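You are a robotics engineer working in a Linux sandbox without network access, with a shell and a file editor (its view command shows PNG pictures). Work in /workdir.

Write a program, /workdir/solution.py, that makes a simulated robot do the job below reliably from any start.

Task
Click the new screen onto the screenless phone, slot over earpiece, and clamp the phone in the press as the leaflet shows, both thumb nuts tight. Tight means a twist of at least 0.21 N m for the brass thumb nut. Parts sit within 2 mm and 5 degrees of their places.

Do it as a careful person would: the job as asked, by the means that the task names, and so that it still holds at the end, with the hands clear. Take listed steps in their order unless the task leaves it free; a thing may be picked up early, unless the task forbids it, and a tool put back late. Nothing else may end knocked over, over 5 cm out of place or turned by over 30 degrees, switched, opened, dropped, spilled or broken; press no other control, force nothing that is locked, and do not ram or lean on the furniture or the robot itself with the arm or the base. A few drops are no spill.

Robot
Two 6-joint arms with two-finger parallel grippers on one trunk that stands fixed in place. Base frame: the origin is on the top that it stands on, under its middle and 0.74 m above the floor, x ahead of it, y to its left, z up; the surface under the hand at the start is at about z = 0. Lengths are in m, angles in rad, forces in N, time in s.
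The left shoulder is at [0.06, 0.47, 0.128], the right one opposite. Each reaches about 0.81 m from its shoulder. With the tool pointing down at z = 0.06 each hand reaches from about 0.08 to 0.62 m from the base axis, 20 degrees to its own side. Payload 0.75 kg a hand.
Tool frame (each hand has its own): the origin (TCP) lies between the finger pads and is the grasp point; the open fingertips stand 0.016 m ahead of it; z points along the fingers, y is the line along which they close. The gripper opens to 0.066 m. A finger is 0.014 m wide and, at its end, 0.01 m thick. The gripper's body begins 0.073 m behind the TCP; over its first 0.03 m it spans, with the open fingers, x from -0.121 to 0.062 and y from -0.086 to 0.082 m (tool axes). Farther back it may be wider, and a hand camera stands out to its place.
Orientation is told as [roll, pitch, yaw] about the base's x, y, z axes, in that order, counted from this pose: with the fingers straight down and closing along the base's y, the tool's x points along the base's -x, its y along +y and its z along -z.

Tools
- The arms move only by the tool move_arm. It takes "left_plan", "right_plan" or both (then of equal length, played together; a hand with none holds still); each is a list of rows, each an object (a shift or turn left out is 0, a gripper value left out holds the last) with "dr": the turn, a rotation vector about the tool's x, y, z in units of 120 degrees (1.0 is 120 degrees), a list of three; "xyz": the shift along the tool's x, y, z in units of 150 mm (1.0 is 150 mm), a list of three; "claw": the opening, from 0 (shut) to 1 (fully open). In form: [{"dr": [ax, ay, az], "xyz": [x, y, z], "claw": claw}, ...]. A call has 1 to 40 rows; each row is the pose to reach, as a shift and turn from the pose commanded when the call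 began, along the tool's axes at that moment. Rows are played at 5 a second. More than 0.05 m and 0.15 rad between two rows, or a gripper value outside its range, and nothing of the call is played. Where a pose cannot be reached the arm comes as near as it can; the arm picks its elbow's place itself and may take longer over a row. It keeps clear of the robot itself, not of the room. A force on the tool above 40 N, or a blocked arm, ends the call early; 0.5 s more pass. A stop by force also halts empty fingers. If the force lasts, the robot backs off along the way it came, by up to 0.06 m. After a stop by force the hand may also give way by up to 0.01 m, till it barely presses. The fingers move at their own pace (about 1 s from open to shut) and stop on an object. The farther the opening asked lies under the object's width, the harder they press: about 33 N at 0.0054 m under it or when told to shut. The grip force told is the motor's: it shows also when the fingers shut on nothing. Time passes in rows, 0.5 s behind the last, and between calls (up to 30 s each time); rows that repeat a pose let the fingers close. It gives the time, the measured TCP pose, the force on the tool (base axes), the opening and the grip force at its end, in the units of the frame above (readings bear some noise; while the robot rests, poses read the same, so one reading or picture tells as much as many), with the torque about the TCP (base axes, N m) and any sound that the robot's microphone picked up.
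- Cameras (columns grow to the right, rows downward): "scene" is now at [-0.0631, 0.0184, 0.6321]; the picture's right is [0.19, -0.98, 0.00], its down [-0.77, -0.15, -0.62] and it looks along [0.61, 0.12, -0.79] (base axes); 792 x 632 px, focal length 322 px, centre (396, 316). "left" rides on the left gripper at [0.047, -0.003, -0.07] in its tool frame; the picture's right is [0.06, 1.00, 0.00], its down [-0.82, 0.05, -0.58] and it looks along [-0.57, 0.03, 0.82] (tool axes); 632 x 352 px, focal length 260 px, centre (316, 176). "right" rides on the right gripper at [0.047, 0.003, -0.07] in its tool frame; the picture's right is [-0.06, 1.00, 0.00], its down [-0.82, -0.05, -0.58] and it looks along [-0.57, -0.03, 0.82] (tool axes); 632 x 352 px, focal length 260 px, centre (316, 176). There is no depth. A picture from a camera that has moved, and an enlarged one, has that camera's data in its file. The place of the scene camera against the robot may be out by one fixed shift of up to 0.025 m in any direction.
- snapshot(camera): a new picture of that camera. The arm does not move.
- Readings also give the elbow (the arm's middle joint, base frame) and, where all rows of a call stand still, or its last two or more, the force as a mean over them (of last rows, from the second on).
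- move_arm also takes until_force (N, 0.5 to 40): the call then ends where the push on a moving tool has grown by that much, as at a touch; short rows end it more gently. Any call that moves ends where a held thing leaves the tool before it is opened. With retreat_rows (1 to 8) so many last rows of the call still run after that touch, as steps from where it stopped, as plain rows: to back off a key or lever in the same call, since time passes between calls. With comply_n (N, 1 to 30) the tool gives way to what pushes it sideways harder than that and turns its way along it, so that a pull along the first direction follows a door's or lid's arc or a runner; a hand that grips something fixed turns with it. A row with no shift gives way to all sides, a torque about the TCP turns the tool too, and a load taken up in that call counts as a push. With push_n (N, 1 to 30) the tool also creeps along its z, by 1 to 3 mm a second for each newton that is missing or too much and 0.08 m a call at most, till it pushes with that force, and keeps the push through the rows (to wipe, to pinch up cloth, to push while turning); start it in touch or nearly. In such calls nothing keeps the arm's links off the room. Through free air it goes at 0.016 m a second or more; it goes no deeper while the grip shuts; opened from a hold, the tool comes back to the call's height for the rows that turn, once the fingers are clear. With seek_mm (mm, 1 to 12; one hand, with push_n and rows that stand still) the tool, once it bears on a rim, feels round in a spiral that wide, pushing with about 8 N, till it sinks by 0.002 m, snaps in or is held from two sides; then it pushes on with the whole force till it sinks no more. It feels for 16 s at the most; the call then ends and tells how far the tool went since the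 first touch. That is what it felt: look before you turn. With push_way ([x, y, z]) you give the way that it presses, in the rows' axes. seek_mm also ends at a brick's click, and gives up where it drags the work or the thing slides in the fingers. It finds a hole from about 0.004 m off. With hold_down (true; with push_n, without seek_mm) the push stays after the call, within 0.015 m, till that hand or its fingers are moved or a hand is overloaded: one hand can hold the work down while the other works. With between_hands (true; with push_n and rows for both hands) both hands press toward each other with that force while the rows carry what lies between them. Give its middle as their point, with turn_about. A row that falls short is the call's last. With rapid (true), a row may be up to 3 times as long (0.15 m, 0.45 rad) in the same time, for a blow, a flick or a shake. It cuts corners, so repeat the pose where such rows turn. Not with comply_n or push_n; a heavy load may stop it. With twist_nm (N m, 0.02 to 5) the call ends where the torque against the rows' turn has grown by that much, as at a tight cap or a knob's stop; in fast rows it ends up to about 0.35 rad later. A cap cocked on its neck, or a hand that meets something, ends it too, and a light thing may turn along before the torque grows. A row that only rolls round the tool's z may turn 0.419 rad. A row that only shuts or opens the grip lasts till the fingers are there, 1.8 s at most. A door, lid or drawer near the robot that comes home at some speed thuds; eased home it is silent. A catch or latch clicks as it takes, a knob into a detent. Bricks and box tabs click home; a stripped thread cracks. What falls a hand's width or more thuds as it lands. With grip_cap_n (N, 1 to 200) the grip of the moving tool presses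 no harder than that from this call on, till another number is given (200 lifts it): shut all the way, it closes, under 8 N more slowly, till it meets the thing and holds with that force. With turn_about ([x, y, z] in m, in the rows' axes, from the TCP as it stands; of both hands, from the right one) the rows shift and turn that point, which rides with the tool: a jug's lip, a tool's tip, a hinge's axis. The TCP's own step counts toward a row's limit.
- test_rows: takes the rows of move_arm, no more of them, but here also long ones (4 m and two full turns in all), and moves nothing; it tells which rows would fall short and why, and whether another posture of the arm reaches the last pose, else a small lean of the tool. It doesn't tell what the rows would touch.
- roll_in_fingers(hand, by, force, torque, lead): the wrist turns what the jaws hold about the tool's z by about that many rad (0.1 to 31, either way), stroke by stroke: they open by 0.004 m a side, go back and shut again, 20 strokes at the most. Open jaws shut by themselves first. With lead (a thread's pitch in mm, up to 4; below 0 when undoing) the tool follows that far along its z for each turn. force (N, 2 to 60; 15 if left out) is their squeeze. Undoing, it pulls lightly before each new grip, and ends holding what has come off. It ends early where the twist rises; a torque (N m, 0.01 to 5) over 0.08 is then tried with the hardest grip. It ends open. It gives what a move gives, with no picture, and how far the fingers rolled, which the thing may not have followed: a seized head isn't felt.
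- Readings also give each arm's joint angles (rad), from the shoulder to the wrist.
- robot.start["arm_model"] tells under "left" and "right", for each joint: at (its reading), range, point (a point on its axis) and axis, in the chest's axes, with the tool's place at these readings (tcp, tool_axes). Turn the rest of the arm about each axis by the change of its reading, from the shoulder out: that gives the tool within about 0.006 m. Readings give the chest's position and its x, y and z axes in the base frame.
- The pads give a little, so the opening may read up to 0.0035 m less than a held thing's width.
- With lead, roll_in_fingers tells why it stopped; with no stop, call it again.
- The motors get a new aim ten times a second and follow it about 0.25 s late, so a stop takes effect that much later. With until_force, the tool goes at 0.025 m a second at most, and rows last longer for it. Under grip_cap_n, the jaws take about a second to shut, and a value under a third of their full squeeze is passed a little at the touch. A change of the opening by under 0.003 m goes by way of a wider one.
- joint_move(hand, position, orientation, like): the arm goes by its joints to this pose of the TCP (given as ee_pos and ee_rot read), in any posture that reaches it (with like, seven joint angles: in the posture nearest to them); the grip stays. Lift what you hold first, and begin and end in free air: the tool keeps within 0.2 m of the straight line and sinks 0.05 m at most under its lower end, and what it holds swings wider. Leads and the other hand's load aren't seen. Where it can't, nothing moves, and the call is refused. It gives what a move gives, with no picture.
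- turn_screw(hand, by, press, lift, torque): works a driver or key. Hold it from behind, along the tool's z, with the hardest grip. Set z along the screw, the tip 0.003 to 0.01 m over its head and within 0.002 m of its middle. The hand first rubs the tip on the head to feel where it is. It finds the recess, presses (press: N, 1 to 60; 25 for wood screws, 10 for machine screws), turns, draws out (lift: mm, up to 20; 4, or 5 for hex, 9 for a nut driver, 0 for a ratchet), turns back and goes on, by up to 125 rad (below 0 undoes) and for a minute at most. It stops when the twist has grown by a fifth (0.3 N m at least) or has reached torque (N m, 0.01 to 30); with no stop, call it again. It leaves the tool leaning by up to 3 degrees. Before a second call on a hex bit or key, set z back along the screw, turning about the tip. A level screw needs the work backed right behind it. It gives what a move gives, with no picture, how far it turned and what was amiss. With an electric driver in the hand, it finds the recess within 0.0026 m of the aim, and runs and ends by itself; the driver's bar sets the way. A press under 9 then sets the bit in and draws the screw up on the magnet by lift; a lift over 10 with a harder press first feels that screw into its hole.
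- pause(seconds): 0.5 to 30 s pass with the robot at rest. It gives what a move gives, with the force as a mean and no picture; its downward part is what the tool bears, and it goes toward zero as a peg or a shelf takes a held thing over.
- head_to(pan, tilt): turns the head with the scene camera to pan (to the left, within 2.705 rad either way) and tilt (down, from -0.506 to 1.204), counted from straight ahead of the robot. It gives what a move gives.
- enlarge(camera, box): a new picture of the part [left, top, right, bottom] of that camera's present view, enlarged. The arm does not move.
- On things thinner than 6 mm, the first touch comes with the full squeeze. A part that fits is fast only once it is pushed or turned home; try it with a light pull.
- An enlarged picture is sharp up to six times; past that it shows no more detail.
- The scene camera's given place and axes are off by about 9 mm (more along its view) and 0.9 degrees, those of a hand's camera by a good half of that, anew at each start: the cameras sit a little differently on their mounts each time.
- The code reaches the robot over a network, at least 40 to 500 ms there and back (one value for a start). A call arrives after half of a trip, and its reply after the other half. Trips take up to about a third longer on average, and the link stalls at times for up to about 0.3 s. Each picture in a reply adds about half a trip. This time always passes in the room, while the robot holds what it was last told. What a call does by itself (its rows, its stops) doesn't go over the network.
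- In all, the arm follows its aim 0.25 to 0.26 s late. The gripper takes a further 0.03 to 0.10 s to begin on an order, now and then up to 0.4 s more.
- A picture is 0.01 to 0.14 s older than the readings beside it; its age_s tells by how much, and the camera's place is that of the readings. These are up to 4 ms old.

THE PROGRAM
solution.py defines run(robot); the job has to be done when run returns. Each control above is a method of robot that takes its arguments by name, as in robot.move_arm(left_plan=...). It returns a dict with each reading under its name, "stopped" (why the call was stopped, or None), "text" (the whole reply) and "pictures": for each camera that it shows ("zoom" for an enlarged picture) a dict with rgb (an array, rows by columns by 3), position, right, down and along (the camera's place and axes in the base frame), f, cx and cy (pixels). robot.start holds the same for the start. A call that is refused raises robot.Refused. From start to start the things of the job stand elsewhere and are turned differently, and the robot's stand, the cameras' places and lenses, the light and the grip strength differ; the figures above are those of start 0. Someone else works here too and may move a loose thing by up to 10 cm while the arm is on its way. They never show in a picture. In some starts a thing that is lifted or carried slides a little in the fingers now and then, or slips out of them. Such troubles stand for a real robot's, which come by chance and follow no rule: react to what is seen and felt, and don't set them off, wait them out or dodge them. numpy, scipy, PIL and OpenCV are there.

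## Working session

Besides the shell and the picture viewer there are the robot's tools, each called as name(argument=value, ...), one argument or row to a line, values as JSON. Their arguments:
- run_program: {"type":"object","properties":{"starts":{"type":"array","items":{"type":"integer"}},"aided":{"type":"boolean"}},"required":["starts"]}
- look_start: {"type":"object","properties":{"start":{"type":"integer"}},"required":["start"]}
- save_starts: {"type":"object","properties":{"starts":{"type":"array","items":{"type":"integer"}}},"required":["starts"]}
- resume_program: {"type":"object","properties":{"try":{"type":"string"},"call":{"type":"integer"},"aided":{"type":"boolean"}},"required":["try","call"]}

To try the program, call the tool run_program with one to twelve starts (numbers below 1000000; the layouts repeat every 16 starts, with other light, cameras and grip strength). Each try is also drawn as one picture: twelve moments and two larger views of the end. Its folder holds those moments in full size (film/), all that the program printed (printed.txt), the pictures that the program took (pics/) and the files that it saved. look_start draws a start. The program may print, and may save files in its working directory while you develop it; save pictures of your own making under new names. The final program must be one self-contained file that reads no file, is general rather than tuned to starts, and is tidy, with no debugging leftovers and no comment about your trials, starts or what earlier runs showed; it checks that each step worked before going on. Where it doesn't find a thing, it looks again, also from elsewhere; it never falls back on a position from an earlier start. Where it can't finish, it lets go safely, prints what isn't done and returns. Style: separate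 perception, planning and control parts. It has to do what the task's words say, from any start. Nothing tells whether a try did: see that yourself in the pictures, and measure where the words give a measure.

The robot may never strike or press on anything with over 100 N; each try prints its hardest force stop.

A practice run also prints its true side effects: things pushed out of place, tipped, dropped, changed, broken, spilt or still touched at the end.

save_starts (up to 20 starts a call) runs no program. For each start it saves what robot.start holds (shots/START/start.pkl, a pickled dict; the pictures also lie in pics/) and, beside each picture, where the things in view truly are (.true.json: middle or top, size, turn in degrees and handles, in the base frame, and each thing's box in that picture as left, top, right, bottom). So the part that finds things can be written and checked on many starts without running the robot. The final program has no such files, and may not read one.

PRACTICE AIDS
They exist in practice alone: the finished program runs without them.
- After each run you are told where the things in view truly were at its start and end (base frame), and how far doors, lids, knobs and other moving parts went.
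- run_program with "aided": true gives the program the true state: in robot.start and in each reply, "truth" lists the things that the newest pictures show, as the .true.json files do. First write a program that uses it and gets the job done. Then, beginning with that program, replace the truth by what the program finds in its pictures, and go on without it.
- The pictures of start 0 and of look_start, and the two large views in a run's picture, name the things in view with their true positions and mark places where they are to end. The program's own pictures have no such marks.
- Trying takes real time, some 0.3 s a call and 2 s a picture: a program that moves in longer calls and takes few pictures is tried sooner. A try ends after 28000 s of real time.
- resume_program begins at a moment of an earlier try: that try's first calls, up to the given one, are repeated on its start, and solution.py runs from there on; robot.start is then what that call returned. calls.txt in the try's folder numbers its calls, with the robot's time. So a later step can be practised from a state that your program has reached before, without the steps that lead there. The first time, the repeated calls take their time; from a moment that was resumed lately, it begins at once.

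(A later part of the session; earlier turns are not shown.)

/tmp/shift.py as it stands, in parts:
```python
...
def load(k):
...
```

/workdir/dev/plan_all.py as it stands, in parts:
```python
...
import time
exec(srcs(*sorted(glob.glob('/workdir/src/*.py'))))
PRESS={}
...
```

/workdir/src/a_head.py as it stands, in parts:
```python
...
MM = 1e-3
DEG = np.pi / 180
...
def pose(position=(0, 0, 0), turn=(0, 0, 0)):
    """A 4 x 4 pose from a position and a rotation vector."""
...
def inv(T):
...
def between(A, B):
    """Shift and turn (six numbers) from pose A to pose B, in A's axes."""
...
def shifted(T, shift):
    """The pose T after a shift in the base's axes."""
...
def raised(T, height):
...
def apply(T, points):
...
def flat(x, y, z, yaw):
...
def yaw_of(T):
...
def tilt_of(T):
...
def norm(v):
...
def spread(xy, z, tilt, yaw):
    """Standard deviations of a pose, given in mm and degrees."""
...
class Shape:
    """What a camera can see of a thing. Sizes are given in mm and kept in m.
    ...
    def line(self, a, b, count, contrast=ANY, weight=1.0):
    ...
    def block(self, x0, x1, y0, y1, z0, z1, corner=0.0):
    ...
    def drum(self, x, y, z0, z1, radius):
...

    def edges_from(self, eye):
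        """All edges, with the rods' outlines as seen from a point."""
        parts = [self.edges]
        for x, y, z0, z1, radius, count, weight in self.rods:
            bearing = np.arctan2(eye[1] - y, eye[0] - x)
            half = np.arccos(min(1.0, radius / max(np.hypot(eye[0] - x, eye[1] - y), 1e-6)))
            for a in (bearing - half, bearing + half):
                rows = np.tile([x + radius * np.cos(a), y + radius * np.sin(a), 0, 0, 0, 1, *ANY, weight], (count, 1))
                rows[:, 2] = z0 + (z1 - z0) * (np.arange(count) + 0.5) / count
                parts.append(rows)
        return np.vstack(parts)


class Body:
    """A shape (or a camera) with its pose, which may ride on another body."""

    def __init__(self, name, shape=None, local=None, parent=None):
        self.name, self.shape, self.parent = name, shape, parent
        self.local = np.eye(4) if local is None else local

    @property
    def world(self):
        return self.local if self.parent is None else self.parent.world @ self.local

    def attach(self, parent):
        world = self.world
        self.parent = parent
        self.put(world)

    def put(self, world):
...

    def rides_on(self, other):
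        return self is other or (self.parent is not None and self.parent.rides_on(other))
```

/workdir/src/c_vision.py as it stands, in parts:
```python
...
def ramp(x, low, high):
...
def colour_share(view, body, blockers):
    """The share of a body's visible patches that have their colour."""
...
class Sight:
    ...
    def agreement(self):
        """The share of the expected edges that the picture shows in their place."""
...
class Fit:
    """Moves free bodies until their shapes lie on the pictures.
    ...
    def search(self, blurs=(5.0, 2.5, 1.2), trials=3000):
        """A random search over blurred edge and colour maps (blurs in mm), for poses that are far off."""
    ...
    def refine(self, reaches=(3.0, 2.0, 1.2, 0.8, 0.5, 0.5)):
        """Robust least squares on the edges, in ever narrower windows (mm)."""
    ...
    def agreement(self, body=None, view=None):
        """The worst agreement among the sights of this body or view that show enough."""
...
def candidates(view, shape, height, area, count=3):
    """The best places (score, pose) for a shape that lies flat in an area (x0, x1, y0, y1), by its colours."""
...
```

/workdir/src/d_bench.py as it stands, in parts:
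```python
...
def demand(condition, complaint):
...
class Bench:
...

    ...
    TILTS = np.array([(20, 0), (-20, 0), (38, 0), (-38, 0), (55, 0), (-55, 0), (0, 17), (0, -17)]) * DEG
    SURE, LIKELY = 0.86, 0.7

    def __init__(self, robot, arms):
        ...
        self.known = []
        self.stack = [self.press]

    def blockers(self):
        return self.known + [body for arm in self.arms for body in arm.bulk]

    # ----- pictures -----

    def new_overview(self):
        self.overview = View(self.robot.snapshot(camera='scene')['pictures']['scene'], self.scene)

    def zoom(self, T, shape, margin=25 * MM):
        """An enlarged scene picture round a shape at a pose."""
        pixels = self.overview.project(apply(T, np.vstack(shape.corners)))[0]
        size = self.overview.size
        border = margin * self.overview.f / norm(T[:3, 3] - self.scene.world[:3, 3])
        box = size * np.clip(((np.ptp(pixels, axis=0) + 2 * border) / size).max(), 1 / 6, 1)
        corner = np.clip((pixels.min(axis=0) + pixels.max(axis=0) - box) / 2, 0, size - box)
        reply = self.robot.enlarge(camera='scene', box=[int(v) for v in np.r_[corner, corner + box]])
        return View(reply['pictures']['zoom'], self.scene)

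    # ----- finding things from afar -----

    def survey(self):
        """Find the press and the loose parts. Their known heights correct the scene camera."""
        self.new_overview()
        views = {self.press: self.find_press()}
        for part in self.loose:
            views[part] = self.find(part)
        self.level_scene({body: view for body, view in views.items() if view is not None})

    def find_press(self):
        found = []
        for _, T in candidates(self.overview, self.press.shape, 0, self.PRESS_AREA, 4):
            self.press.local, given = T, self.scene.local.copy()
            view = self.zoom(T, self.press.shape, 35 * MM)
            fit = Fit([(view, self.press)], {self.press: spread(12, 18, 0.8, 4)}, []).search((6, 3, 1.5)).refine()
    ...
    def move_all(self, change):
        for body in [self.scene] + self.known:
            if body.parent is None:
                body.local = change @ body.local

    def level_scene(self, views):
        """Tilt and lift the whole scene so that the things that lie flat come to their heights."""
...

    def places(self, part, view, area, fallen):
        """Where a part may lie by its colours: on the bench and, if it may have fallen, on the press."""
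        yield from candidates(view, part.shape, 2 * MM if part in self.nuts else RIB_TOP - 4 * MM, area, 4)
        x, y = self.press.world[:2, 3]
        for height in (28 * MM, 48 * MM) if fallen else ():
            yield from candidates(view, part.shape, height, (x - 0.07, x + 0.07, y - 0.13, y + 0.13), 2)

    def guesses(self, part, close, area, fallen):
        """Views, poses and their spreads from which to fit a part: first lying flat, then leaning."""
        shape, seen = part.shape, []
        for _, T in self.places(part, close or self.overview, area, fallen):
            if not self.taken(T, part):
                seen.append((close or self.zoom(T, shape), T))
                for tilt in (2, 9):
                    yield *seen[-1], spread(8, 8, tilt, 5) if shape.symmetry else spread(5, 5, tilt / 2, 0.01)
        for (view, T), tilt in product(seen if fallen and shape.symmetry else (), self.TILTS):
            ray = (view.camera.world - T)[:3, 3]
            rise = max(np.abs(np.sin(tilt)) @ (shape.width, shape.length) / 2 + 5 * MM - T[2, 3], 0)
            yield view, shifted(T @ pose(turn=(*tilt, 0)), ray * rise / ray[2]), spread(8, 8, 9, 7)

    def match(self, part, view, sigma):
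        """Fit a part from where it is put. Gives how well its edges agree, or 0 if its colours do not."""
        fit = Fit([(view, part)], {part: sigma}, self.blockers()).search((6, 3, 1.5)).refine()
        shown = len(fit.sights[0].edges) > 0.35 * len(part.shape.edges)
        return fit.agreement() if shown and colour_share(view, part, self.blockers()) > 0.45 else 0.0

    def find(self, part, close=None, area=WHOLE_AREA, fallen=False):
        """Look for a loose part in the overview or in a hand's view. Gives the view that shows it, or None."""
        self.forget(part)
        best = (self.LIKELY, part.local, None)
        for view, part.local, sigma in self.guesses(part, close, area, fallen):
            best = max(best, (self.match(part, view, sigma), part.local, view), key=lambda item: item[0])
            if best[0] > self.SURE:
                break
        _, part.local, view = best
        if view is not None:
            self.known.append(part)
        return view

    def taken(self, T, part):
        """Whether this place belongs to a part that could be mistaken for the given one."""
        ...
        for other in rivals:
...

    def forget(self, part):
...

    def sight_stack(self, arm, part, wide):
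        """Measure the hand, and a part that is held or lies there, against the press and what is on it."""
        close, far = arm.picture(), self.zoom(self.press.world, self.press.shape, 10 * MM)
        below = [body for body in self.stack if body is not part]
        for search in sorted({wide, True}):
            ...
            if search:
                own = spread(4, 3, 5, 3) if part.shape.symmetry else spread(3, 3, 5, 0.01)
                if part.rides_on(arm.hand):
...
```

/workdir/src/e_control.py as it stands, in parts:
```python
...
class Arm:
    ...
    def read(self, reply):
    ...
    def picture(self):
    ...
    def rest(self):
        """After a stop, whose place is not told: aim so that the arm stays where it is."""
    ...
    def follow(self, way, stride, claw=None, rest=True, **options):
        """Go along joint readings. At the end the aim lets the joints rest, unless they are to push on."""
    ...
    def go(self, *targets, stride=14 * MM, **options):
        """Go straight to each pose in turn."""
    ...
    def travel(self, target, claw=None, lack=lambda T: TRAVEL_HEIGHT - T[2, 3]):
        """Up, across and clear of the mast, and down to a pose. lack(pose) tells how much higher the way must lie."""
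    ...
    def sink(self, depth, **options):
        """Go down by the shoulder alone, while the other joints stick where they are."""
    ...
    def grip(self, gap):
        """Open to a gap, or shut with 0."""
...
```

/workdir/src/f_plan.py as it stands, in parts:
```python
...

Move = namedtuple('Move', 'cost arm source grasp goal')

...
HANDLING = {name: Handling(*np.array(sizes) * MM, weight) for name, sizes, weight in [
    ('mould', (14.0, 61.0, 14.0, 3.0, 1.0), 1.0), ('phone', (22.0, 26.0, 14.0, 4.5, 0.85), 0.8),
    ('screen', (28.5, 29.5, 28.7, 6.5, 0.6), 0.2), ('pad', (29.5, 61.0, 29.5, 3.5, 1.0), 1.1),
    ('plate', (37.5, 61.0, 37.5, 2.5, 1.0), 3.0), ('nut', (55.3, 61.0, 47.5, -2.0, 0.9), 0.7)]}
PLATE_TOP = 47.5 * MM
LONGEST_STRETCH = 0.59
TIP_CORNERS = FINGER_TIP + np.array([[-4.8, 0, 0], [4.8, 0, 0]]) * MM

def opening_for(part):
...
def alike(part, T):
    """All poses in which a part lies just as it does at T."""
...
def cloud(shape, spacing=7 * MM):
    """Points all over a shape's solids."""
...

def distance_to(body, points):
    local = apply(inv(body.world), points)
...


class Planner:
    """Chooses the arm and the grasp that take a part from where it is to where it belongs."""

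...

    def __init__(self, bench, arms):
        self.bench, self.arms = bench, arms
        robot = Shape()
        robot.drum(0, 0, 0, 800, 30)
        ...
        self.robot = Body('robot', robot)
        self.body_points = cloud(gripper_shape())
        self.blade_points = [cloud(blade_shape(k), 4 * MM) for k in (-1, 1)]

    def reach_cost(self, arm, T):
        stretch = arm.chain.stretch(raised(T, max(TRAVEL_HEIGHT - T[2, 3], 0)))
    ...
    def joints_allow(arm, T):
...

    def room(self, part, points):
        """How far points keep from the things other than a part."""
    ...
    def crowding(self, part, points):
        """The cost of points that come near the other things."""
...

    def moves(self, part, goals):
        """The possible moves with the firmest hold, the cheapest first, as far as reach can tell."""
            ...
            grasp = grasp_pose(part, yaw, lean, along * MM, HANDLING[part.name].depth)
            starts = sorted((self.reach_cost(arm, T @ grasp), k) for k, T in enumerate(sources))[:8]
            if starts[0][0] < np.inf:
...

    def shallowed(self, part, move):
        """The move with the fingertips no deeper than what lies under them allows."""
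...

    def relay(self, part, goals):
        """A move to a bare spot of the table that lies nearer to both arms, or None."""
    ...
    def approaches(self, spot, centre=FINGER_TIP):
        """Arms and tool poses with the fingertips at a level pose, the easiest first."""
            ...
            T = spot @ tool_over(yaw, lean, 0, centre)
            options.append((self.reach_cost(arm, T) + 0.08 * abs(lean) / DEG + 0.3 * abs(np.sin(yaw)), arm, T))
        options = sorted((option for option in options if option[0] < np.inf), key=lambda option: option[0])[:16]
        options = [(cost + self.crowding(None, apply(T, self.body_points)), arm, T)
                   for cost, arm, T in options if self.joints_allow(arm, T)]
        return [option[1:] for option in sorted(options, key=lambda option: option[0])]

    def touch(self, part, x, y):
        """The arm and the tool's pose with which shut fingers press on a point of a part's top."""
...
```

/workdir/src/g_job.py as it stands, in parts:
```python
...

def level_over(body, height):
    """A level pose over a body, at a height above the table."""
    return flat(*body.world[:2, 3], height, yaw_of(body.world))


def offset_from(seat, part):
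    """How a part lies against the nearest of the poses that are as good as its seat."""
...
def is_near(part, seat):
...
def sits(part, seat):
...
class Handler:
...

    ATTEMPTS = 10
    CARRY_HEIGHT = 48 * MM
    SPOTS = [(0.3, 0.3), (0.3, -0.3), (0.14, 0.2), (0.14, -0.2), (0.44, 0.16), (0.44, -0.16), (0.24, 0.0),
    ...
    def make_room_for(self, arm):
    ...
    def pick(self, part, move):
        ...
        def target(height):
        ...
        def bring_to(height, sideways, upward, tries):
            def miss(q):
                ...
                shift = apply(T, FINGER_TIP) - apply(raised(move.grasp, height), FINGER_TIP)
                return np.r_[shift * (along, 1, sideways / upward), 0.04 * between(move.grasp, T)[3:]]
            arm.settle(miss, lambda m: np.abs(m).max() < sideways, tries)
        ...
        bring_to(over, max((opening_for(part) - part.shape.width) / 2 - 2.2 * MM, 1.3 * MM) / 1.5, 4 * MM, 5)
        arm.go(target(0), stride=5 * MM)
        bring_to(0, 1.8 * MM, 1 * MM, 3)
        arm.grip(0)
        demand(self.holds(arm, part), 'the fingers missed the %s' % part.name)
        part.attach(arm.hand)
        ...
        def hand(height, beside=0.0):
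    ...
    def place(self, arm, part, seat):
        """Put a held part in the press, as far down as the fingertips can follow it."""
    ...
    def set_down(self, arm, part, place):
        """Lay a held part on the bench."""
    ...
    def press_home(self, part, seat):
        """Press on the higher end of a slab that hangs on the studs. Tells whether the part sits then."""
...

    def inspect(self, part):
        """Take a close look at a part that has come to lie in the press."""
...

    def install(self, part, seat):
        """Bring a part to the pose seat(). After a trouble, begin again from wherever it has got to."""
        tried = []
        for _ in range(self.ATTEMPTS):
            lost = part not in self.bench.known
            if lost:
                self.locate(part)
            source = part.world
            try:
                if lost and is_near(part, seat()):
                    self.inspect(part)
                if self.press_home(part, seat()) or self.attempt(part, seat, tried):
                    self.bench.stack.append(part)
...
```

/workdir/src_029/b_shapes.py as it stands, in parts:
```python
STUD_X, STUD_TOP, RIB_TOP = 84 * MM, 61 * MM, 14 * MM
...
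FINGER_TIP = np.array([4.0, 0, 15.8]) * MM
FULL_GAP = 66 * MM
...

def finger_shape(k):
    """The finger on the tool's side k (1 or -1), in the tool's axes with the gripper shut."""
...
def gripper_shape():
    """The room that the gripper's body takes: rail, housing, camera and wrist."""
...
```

View /tmp/a.png

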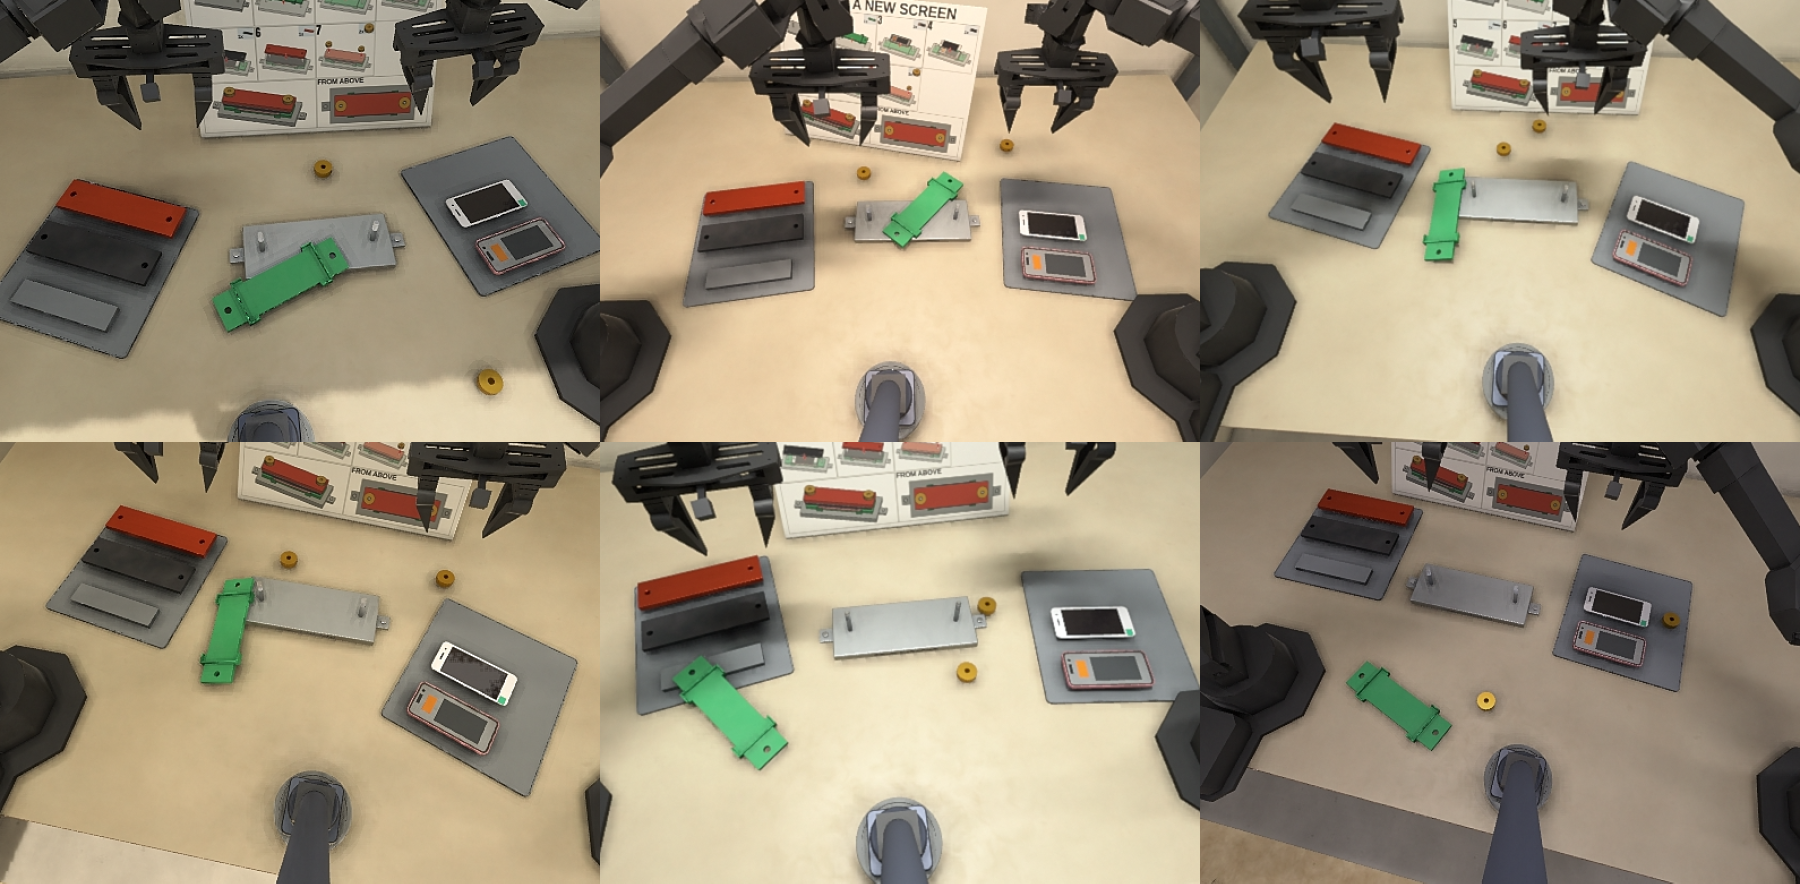

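```bash
cd /workdir; python3 - <<'E'
import json
for t in json.load(open('/workdir/shots/3/pics/000_scene.true.json'))['things']:
    if 'nut' in t['name']: print(t['centre'])
E
cp -r src src_031; python3 - <<'E'
import re
def sub(f, old, new, count=1):
    s=open(f).read()
    assert s.count(old)>=1, (f, old[:60])
    open(f,'w').write(s.replace(old,new,count))
def cut(f, start, end, new):
    s=open(f).read(); i=s.index(start); j=s.index(end,i) if end else len(s)
    open(f,'w').write(s[:i]+new+s[j:])
A,B,C,D,E_,F,G=['/workdir/src/'+n for n in 'a_head.py b_shapes.py c_vision.py d_bench.py e_control.py f_plan.py g_job.py'.split()]

# geometry
sub(A,'''    def edges_from(self, eye):''','''    def sole(self, inset=0.0):
        """Points all over the underside."""
        x, y = self.length / 2 - inset, self.width / 2 - inset
        points = np.array([(a, b, 0) for a in np.linspace(-x, x, int(x / (4 * MM)) + 3) for b in np.linspace(-y, y, 7)])
        return points if self.symmetry else points[np.linalg.norm(points, axis=1) < 1.01 * x]

    def edges_from(self, eye):''')
sub(A,'''        return self is other or (self.parent is not None and self.parent.rides_on(other))
''','''        return self is other or (self.parent is not None and self.parent.rides_on(other))

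    def distance(self, points):
        """How far the nearest of the points is from the solids (negative inside)."""
        local = apply(inv(self.world), points)
        return min((local @ planes[:, :3].T + planes[:, 3]).max(axis=1).min() for planes in self.shape.solids)

    def tops(self, points):
        """How high the solids reach above the table at the points' places."""
        T, tops = inv(self.world), np.zeros(len(points))
        feet = apply(T, points * (1, 1, 0))
        for planes in self.shape.solids:
            slope = planes[:, :3] @ T[:3, 2]
            slope[np.abs(slope) < 1e-6] = 1e-6
            z = -(feet @ planes[:, :3].T + planes[:, 3]) / slope
            high, low = z[:, slope > 0].min(axis=1), z[:, slope < 0].max(axis=1)
            tops = np.maximum(tops, high * (high > low))
        return tops
''')
sub(B,'''def finger_shape(k):''','''def mat_shape(x, y, rows, half_length):
    """A mat with its middle at x, y, and the raised blocks on which parts are laid out."""
    s = Shape()
    s.block(x - 115, x + 115, y - 125, y + 125, 0, 2.5)
    for row in rows:
        s.block(-half_length, half_length, row - 21.5, row + 21.5, 0, 14)
    return s


def robot_shape(shoulders):
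    """The mast and the arms' feet."""
    s = Shape()
    s.drum(0, 0, 0, 800, 30)
    s.drum(0, 0, 0, 25, 60)
    for x, y, _ in shoulders:
        s.drum(x / MM, y / MM, 0, 160, 75)
        s.drum(x / MM, y / MM, 0, 20, 105)
    return s


def finger_shape(k):''')

# bench
sub(D,"    SURE, LIKELY = 0.86, 0.7\n","    SURE, LIKELY = 0.94, 0.68\n")
sub(D,'''        self.stack = [self.press]

    def blockers(self):
        return self.known + [body for arm in self.arms for body in arm.bulk]
''','''        self.stack = [self.press]
        self.fixtures = [Body('robot', robot_shape([arm.chain.shoulder for arm in arms]))]

    def blockers(self):
        return self.known + [body for arm in self.arms for body in arm.bulk]

    def around(self, points, without):
        """The things that may be near these points."""
        low, high = points.min(axis=0)[:2] - 0.14, points.max(axis=0)[:2] + 0.14
        return self.fixtures + [body for body in self.known if body not in without
                                and np.all((body.world[:2, 3] > low) & (body.world[:2, 3] < high))]

    def ground(self, points, without):
        """How high the things stand at these points' places, but for those left out."""
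        return np.max([body.tops(points) for body in self.around(points, without)], axis=0)

    def room(self, points, without):
        """How far points keep from the table and from the things, but for those left out."""
        return min(points[:, 2].min(), *(body.distance(points) for body in self.around(points, without)))

    def lay_flat(self, part):
        """Set a part that seems to lie level right on what is under it."""
        T = part.world
        heights = self.ground(apply(T, part.shape.sole(5 * MM)), [part])
        fall, ray = T[2, 3] - heights.max(), (self.scene.world - T)[:3, 3]
        if tilt_of(T) < (2.5 if part.shape.symmetry else 7) * DEG and abs(fall) < 3.5 * MM:
            if np.mean(heights > heights.max() - 0.5 * MM) > 0.6:
                part.local = flat(*(T[:3, 3] - ray * fall / ray[2]), yaw_of(T))
''')
sub(D,'''        self.level_scene({body: view for body, view in views.items() if view is not None})
''','''        self.level_scene({body: view for body, view in views.items() if view is not None})
        for part, mat in ((self.screen, mat_shape(22, -8, (0, -86), 50)), (self.pad, mat_shape(0, 0, (-82, 0, 82), 77))):
            if part in self.known and abs(part.world[2, 3] - RIB_TOP) < 5 * MM:
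                self.fixtures.append(Body('mat', mat, level_over(part, 0)))
        for part in self.known[1:]:
            self.lay_flat(part)
''')
sub(D,"        for body in [self.scene] + self.known:\n","        for body in [self.scene] + self.known + self.fixtures[1:]:\n")
cut(D,'    def places(self','    def taken(self','''    def places(self, part, view, area, fallen):
        """Where a part may lie by its colours: on the bench and, if it may have fallen, on the press."""
        found = candidates(view, part.shape, 2 * MM if part in self.nuts else RIB_TOP - 4 * MM, area, 4)
        x, y = self.press.world[:2, 3]
        for height in (26 * MM, 46 * MM) if fallen else ():
            found += candidates(view, part.shape, height, (x - 0.07, x + 0.07, y - 0.13, y + 0.13), 1)
        found = sorted((item for item in found if not self.taken(item[1], part)), key=lambda item: -item[0])
        return [T for score, T in found if score > 0.4 * found[0][0]]

    def guesses(self, part, close, area, fallen):
        """Views, poses and their spreads from which to fit a part: first lying flat, then leaning."""
        shape, seen = part.shape, []
        for T in self.places(part, close or self.overview, area, fallen):
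            views = [view for view, other in seen if norm((T - other)[:2, 3]) < 30 * MM]
            seen.append((close or (views[0] if views else self.zoom(T, shape, 35 * MM)), T))
            for tilt in (2, 9):
                yield *seen[-1], spread(8, 8, tilt, 5) if shape.symmetry else spread(5, 5, tilt / 2, 0.01)
        for (view, T), tilt in product(seen[:3], self.TILTS if shape.symmetry else self.NUT_TILTS):
            ray = (view.camera.world - T)[:3, 3]
            rise = max(np.abs(np.sin(tilt)) @ (shape.width, shape.length) / 2 + 5 * MM - T[2, 3], 0)
            yield view, shifted(T @ pose(turn=(*tilt, 0)), ray * rise / ray[2]), spread(8, 8, 9, 7 if shape.symmetry else 0.01)

    def match(self, part, view, sigma, fallen):
        """Fit a part from where it is put. Gives how well its edges agree, less if it seems not to rest on anything."""
        fit = Fit([(view, part)], {part: sigma}, self.blockers()).search((6, 3, 1.5)).refine()
        if len(fit.sights[0].edges) < 0.35 * len(part.shape.edges) or colour_share(view, part, self.blockers()) < 0.45:
            return 0.0
        gap = self.room(apply(part.world, part.shape.sole()), [part]) if fallen else 0.0
        return fit.agreement() - 0.12 * ramp(abs(gap), 2 * MM, 6 * MM)

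    def find(self, part, close=None, area=WHOLE_AREA, fallen=False):
        """Look for a loose part in the overview or in a hand's view. Gives the view that shows it, or None."""
        self.forget(part)
        best = (self.LIKELY, part.local, None)
        for count, (view, part.local, sigma) in enumerate(self.guesses(part, close, area, fallen)):
            best = max(best, (self.match(part, view, sigma, fallen), part.local, view), key=lambda item: item[0])
            if best[0] > self.SURE - count * (0.005 if fallen else 0.05) and best[2] is not None:
                break
        _, part.local, view = best
        if view is not None:
            self.known.append(part)
        return view

''')
sub(D,"    SURE, LIKELY","    NUT_TILTS = 28 * DEG * np.array([(np.cos(a), np.sin(a)) for a in np.arange(6) * 60 * DEG])\n    SURE, LIKELY")
sub(D,'''    def sight_stack(self, arm, part, wide):
        """Measure the hand, and a part that is held or lies there, against the press and what is on it."""
        close, far = arm.picture(), self.zoom(self.press.world, self.press.shape, 10 * MM)
''','''    def sight_fallen(self, arm, part):
        """Measure a part that lies anyhow: against the hand first, and then both against the scene."""
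        part.attach(arm.hand)
        seen = self.sight_stack(arm, part, True, part)
        part.attach(None)
        self.lay_flat(part)
        return seen

    def sight_stack(self, arm, part, wide, focus=None):
        """Measure the hand, and a part that is held or lies there, against the press and what is on it."""
        focus = focus or self.press
        close, far = arm.picture(), self.zoom(focus.world, focus.shape, (10 if focus is self.press else 35) * MM)
''')
sub(D,"own = spread(4, 3, 5, 3) if part.shape.symmetry else spread(3, 3, 5, 0.01)","own = spread(4.5, 4, 5, 3) if part.shape.symmetry else spread(3.5, 3.5, 5, 0.01)")
sub(G,'''def level_over(body, height):
    """A level pose over a body, at a height above the table."""
    return flat(*body.world[:2, 3], height, yaw_of(body.world))


''','')
sub(A,'''        return tops
''','''        return tops


def level_over(body, height):
    """A level pose over a body, at a height above the table."""
    return flat(*body.world[:2, 3], height, yaw_of(body.world))
''')

# control
sub(E_,'''    @property
    def wound(self):''','''    def wipe(self, shift, force):
        """Press down on what is just below, and keep pressing along a level shift."""
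        way = self.line(self.q, shifted(self.hand.world, shift), max(3.5 * MM, norm(shift) / 26))
        down = -self.chain.pose(self.aim)[2, :3]
        self.follow([self.q] * 9 + way, 30 * MM, push_n=force, push_way=down.tolist())
        self.rest()

    @property
    def wound(self):''')

# planning
sub(F,"Move = namedtuple('Move', 'cost arm source grasp goal')","Move = namedtuple('Move', 'cost arm source grasp goal scrapes', defaults=[False])")
cut(F,'def distance_to(','class Planner','''def finger_sweep(part, margin):
    """Points on the fingers all along their way from open to shut on a part, in the tool's axes."""
    return np.array([(x, k * (gap / 2 + y), FINGER_TIP[2] - h)
                     for gap in np.linspace(part.shape.width, opening_for(part), 3) for k in (-1, 1)
                     for h in np.array([0, 8, 16, 28, 40]) * MM for y in (0.1 * h, 2.8 * MM + 0.45 * h + margin)
                     for x in np.linspace(TIP_CORNERS[0, 0] - 0.35 * h, TIP_CORNERS[1, 0] + 0.22 * h, 3)])


''')
cut(F,'        robot = Shape()','    def reach_cost','''        self.body_points = cloud(gripper_shape())

''')
cut(F,'    def room(self','    def moves(self','''    def crowding(self, part, T):
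        """The cost of the gripper's body coming near the things other than a part."""
        room = self.bench.room(apply(T, self.body_points), [part])
        return max(6 - room / MM, 0) ** 2 / 5 if room > 0 else np.inf

''')
sub(F,"for k, T in enumerate(sources))[:8]","for k, T in enumerate(sources))[:12]")
cut(F,'    def shallowed(self','    def relay(self','''    def fitted(self, part, move, sweeps):
        """The move with the fingertips no deeper than what lies under them allows. It is void if too little is held then."""
        points = [apply(move.source @ move.grasp, sweep) for sweep in sweeps]
        rise, wide_rise = ((self.bench.ground(p, [part]) - p[:, 2]).max() / move.source[2, 2] for p in points)
        if part.shape.top + HANDLING[part.name].depth - rise < min(0.7 * part.shape.top, 4.5 * MM):
            return move._replace(cost=np.inf)
        cost = move.cost + 0.1 * (max(rise, 0) + max(wide_rise, 0)) / MM
        return move._replace(grasp=raised(move.grasp, max(rise, 0)), cost=cost, scrapes=rise > -1.2 * MM)

    def best(self, part, goals, avoid=()):
        """The best move that the joints allow and that leaves room for the fingers and the gripper, or None."""
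        best, sweeps = Move(np.inf, *[None] * 4), [finger_sweep(part, margin * MM) for margin in (1.5, 6)]
        for move in self.moves(part, goals)[:400]:
            if move.cost >= best.cost:
                break
            move = self.fitted(part, move, sweeps)
            start, end = move.source @ move.grasp, move.goal @ move.grasp
            if move.cost < best.cost and self.joints_allow(move.arm, start) and self.joints_allow(move.arm, end):
                cost = move.cost + self.crowding(part, start) + self.crowding(part, end)
                cost += 1.5 * sum(norm(between(start, tried) * (1, 1, 1, 0.05, 0.05, 0.05)) < 6 * MM for tried in avoid)
                if cost < best.cost:
                    best = move._replace(cost=cost)
        return best if best.cost < np.inf else None

    def ways_out(self, part, without):
        """Level shifts, the shortest first, that take a part past everything to flat ground with room for the fingers."""
        sole, lengths = apply(part.world, part.shape.sole(1.5 * MM)), np.arange(1, 41) * 5 * MM
        strips = [(x * MM, k * (part.shape.width / 2 + y * MM), 0) for x in (-20, 0, 20) for y in (10, 20) for k in (-1, 1)]
        berth = apply(level_over(part, 0), np.vstack([part.shape.sole(-4 * MM), strips]))
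        highest = np.maximum(sole[:, 2], self.bench.ground(sole, without)) + 1 * MM
        found = []
        for angle in yaw_of(part.world) + np.arange(24) * 15 * DEG:
            shifts = lengths[:, None] * (np.cos(angle), np.sin(angle), 0)
            under, round_about = (self.bench.ground((points + shifts[:, None]).reshape(-1, 3), without).reshape(len(shifts), -1)
                                  for points in (sole, berth))
            passes = np.logical_and.accumulate((under <= highest).all(axis=1) & (berth[:, 0].max() + shifts[:, 0] < TABLE_FRONT))
            ends = (np.ptp(round_about, axis=1) < 0.5 * MM) & (round_about.max(axis=1) < 5 * MM) & (lengths > 18 * MM)
            found += list(shifts[passes & ends][:1])
        return sorted(found, key=norm)

    def drag(self, part, goals):
        """The arm, the tool's pose and the shift that drag a part free, pushing no nut aside if possible. Or None."""
        lying = part.local
        starts = self.approaches(flat(*apply(lying, (0, 0, part.shape.top)), yaw_of(lying)))
        for without in ([part], [part] + [nut for nut in self.bench.nuts if nut not in self.bench.stack]):
            options = []
            for shift in self.ways_out(part, without)[:10]:
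                hands = [(arm, T) for arm, T in starts
                         if self.reach_cost(arm, shifted(T, shift)) < np.inf and self.joints_allow(arm, shifted(T, shift))]
                if hands and len(options) < 4:
                    part.local = shifted(level_over(part, 3 * MM), shift)
                    move = self.best(part, goals)
                    part.local = lying
                    options.append((25 * norm(shift) + (8 if move is None else move.cost), *hands[0], shift))
            if options:
                return min(options, key=lambda option: option[0])[1:]
        return None

''')
sub(F,"LONGEST_STRETCH = 0.59\n","LONGEST_STRETCH, TABLE_FRONT = 0.59, 0.53\n")
sub(F,"0.3 * abs(np.sin(yaw))","1.2 * abs(np.sin(yaw))")
sub(F,'''        options = [(cost + self.crowding(None, apply(T, self.body_points)), arm, T)
                   for cost, arm, T in options if self.joints_allow(arm, T)]
        return [option[1:] for option in sorted(options, key=lambda option: option[0])]''','''        options = [(cost + self.crowding(None, T), arm, T) for cost, arm, T in options if self.joints_allow(arm, T)]
        return [option[1:] for option in sorted(options, key=lambda option: option[0]) if option[0] < np.inf]''')

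# job
sub(G,"    ATTEMPTS = 10\n","    ATTEMPTS = 16\n")
sub(G,"0.04 * between(move.grasp, T)[3:]]","between(move.grasp, T)[3:] * (0.11, 0.04, 0.04)]")
sub(G,'''        arm.go(target(0), stride=5 * MM)
        bring_to(0, 1.8 * MM, 1 * MM, 3)
        arm.grip(0)
''','''        last = 1.5 * MM * move.scrapes
        arm.go(target(last), stride=5 * MM)
        demand((arm.hand.world - target(last))[2, 3] < 4.5 * MM, 'the fingers find no room beside the %s' % part.name)
        bring_to(last, 1.8 * MM, (1.5 if move.scrapes else 1) * MM, 3)
        if move.scrapes:
            arm.sink((arm.hand.world - target(0))[2, 3] + 2 * MM, rest=False)
        arm.grip(0)
''')
cut(G,'    def inspect(self, part):','    def install(self','''    # ----- parts that have gone astray -----

    def inspect(self, part, seat):
        """Take a close look at a part that has been found anew."""
        arm, T = self.planner.touch(part, 0, 0)
        self.make_room_for(arm)
        arm.travel(raised(T, 40 * MM), claw=opening_for(part) / FULL_GAP)
        seen = self.bench.sight_fallen(arm, part)
        demand(seen or not is_near(part, seat), 'the %s is not to be seen in the press' % part.name)

    def drag(self, part, arm, T, shift):
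        """Drag a part by pressing on its middle with shut fingers."""
        self.make_room_for(arm)
        arm.travel(raised(T, 25 * MM), claw=0.0)
        arm.go(raised(T, 3 * MM + 10 * MM * tilt_of(part.world)))
        arm.wipe(shift * (1 + 12 * MM / norm(shift)), 2.5 + HANDLING[part.name].weight)
        arm.go(raised(arm.hand.world, 30 * MM))

    # ----- whole moves -----

    def attempt(self, part, seat, missed):
        """One try at bringing a part to its seat, or into a state from which it gets there. Tells whether it sits."""
        goals = alike(part, seat())
        move = self.planner.best(part, goals, avoid=missed)
        hard = move is None or len(missed) >= (1 if tilt_of(part.world) > 2 * DEG else 2)
        drag = self.planner.drag(part, goals) if hard and part.shape.symmetry and not self.lies_well(part, move) else None
        if drag is not None:
            missed.clear()
            self.drag(part, *drag)
        elif move is not None:
            missed.append(move.source @ move.grasp)
            self.pick(part, move)
            missed.clear()
            turn = inv(seat()) @ move.goal
            self.place(move.arm, part, lambda: seat() @ turn)
            return self.press_home(part, seat())
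        else:
            move = self.planner.relay(part, goals)
            demand(move is not None, 'the %s is out of reach' % part.name)
            self.pick(part, move)
            self.set_down(move.arm, part, move.goal)
        self.bench.forget(part)
        return False

    def lies_well(self, part, move):
        """Whether a part can be taken as it lies, though no arm reaches both it and its seat."""
        return move is None and self.planner.best(part, [part.world]) is not None and tilt_of(part.world) < 2 * DEG

''')
sub(G,'''        tried = []
        for _ in range(self.ATTEMPTS):''','''        missed = []
        for _ in range(self.ATTEMPTS):''')
sub(G,'''                if lost and is_near(part, seat()):
                    self.inspect(part)
                if self.press_home(part, seat()) or self.attempt(part, seat, tried):''','''                if lost:
                    self.inspect(part, seat())
                if self.press_home(part, seat()) or self.attempt(part, seat, missed):''')
E
grep -n "distance_to\|open_gripper\|blade_points\|shallowed\|flatten" src/*.py; ./build.sh final; python3 -m pyflakes solution.py 2>/dev/null | head
```

```text
[0.113, 0.078, 0.008]
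[0.351, -0.217, 0.012]
2151 solution.py
```

```bash
cd /workdir; ls; wc -l src/*.py dev/debug.py; cat build.sh
```

```text
build.sh
dev
pics
runs
shots
solution.py
src
src_029
src_031
start0
   220 src/a_head.py
   164 src/b_shapes.py
   361 src/c_vision.py
   301 src/d_bench.py
   347 src/e_control.py
   199 src/f_plan.py
   559 src/g_job.py
   136 dev/debug.py
  2287 total
#!/bin/bash
# build.sh final | build.sh dev [RESUME tuple] [LAST] [experiment file]
cd /workdir
cat src/*.py > solution.py
if [ "$1" != final ]; then
  cat dev/debug.py >> solution.py
  echo "RESUME = ${2:-None}" >> solution.py; echo "LAST = ${3:-99}" >> solution.py
  [ -n "$4" ] && cat "$4" >> solution.py
fi
python3 -c "compile(open('/workdir/solution.py').read(),'s','exec')" && wc -l solution.py
```

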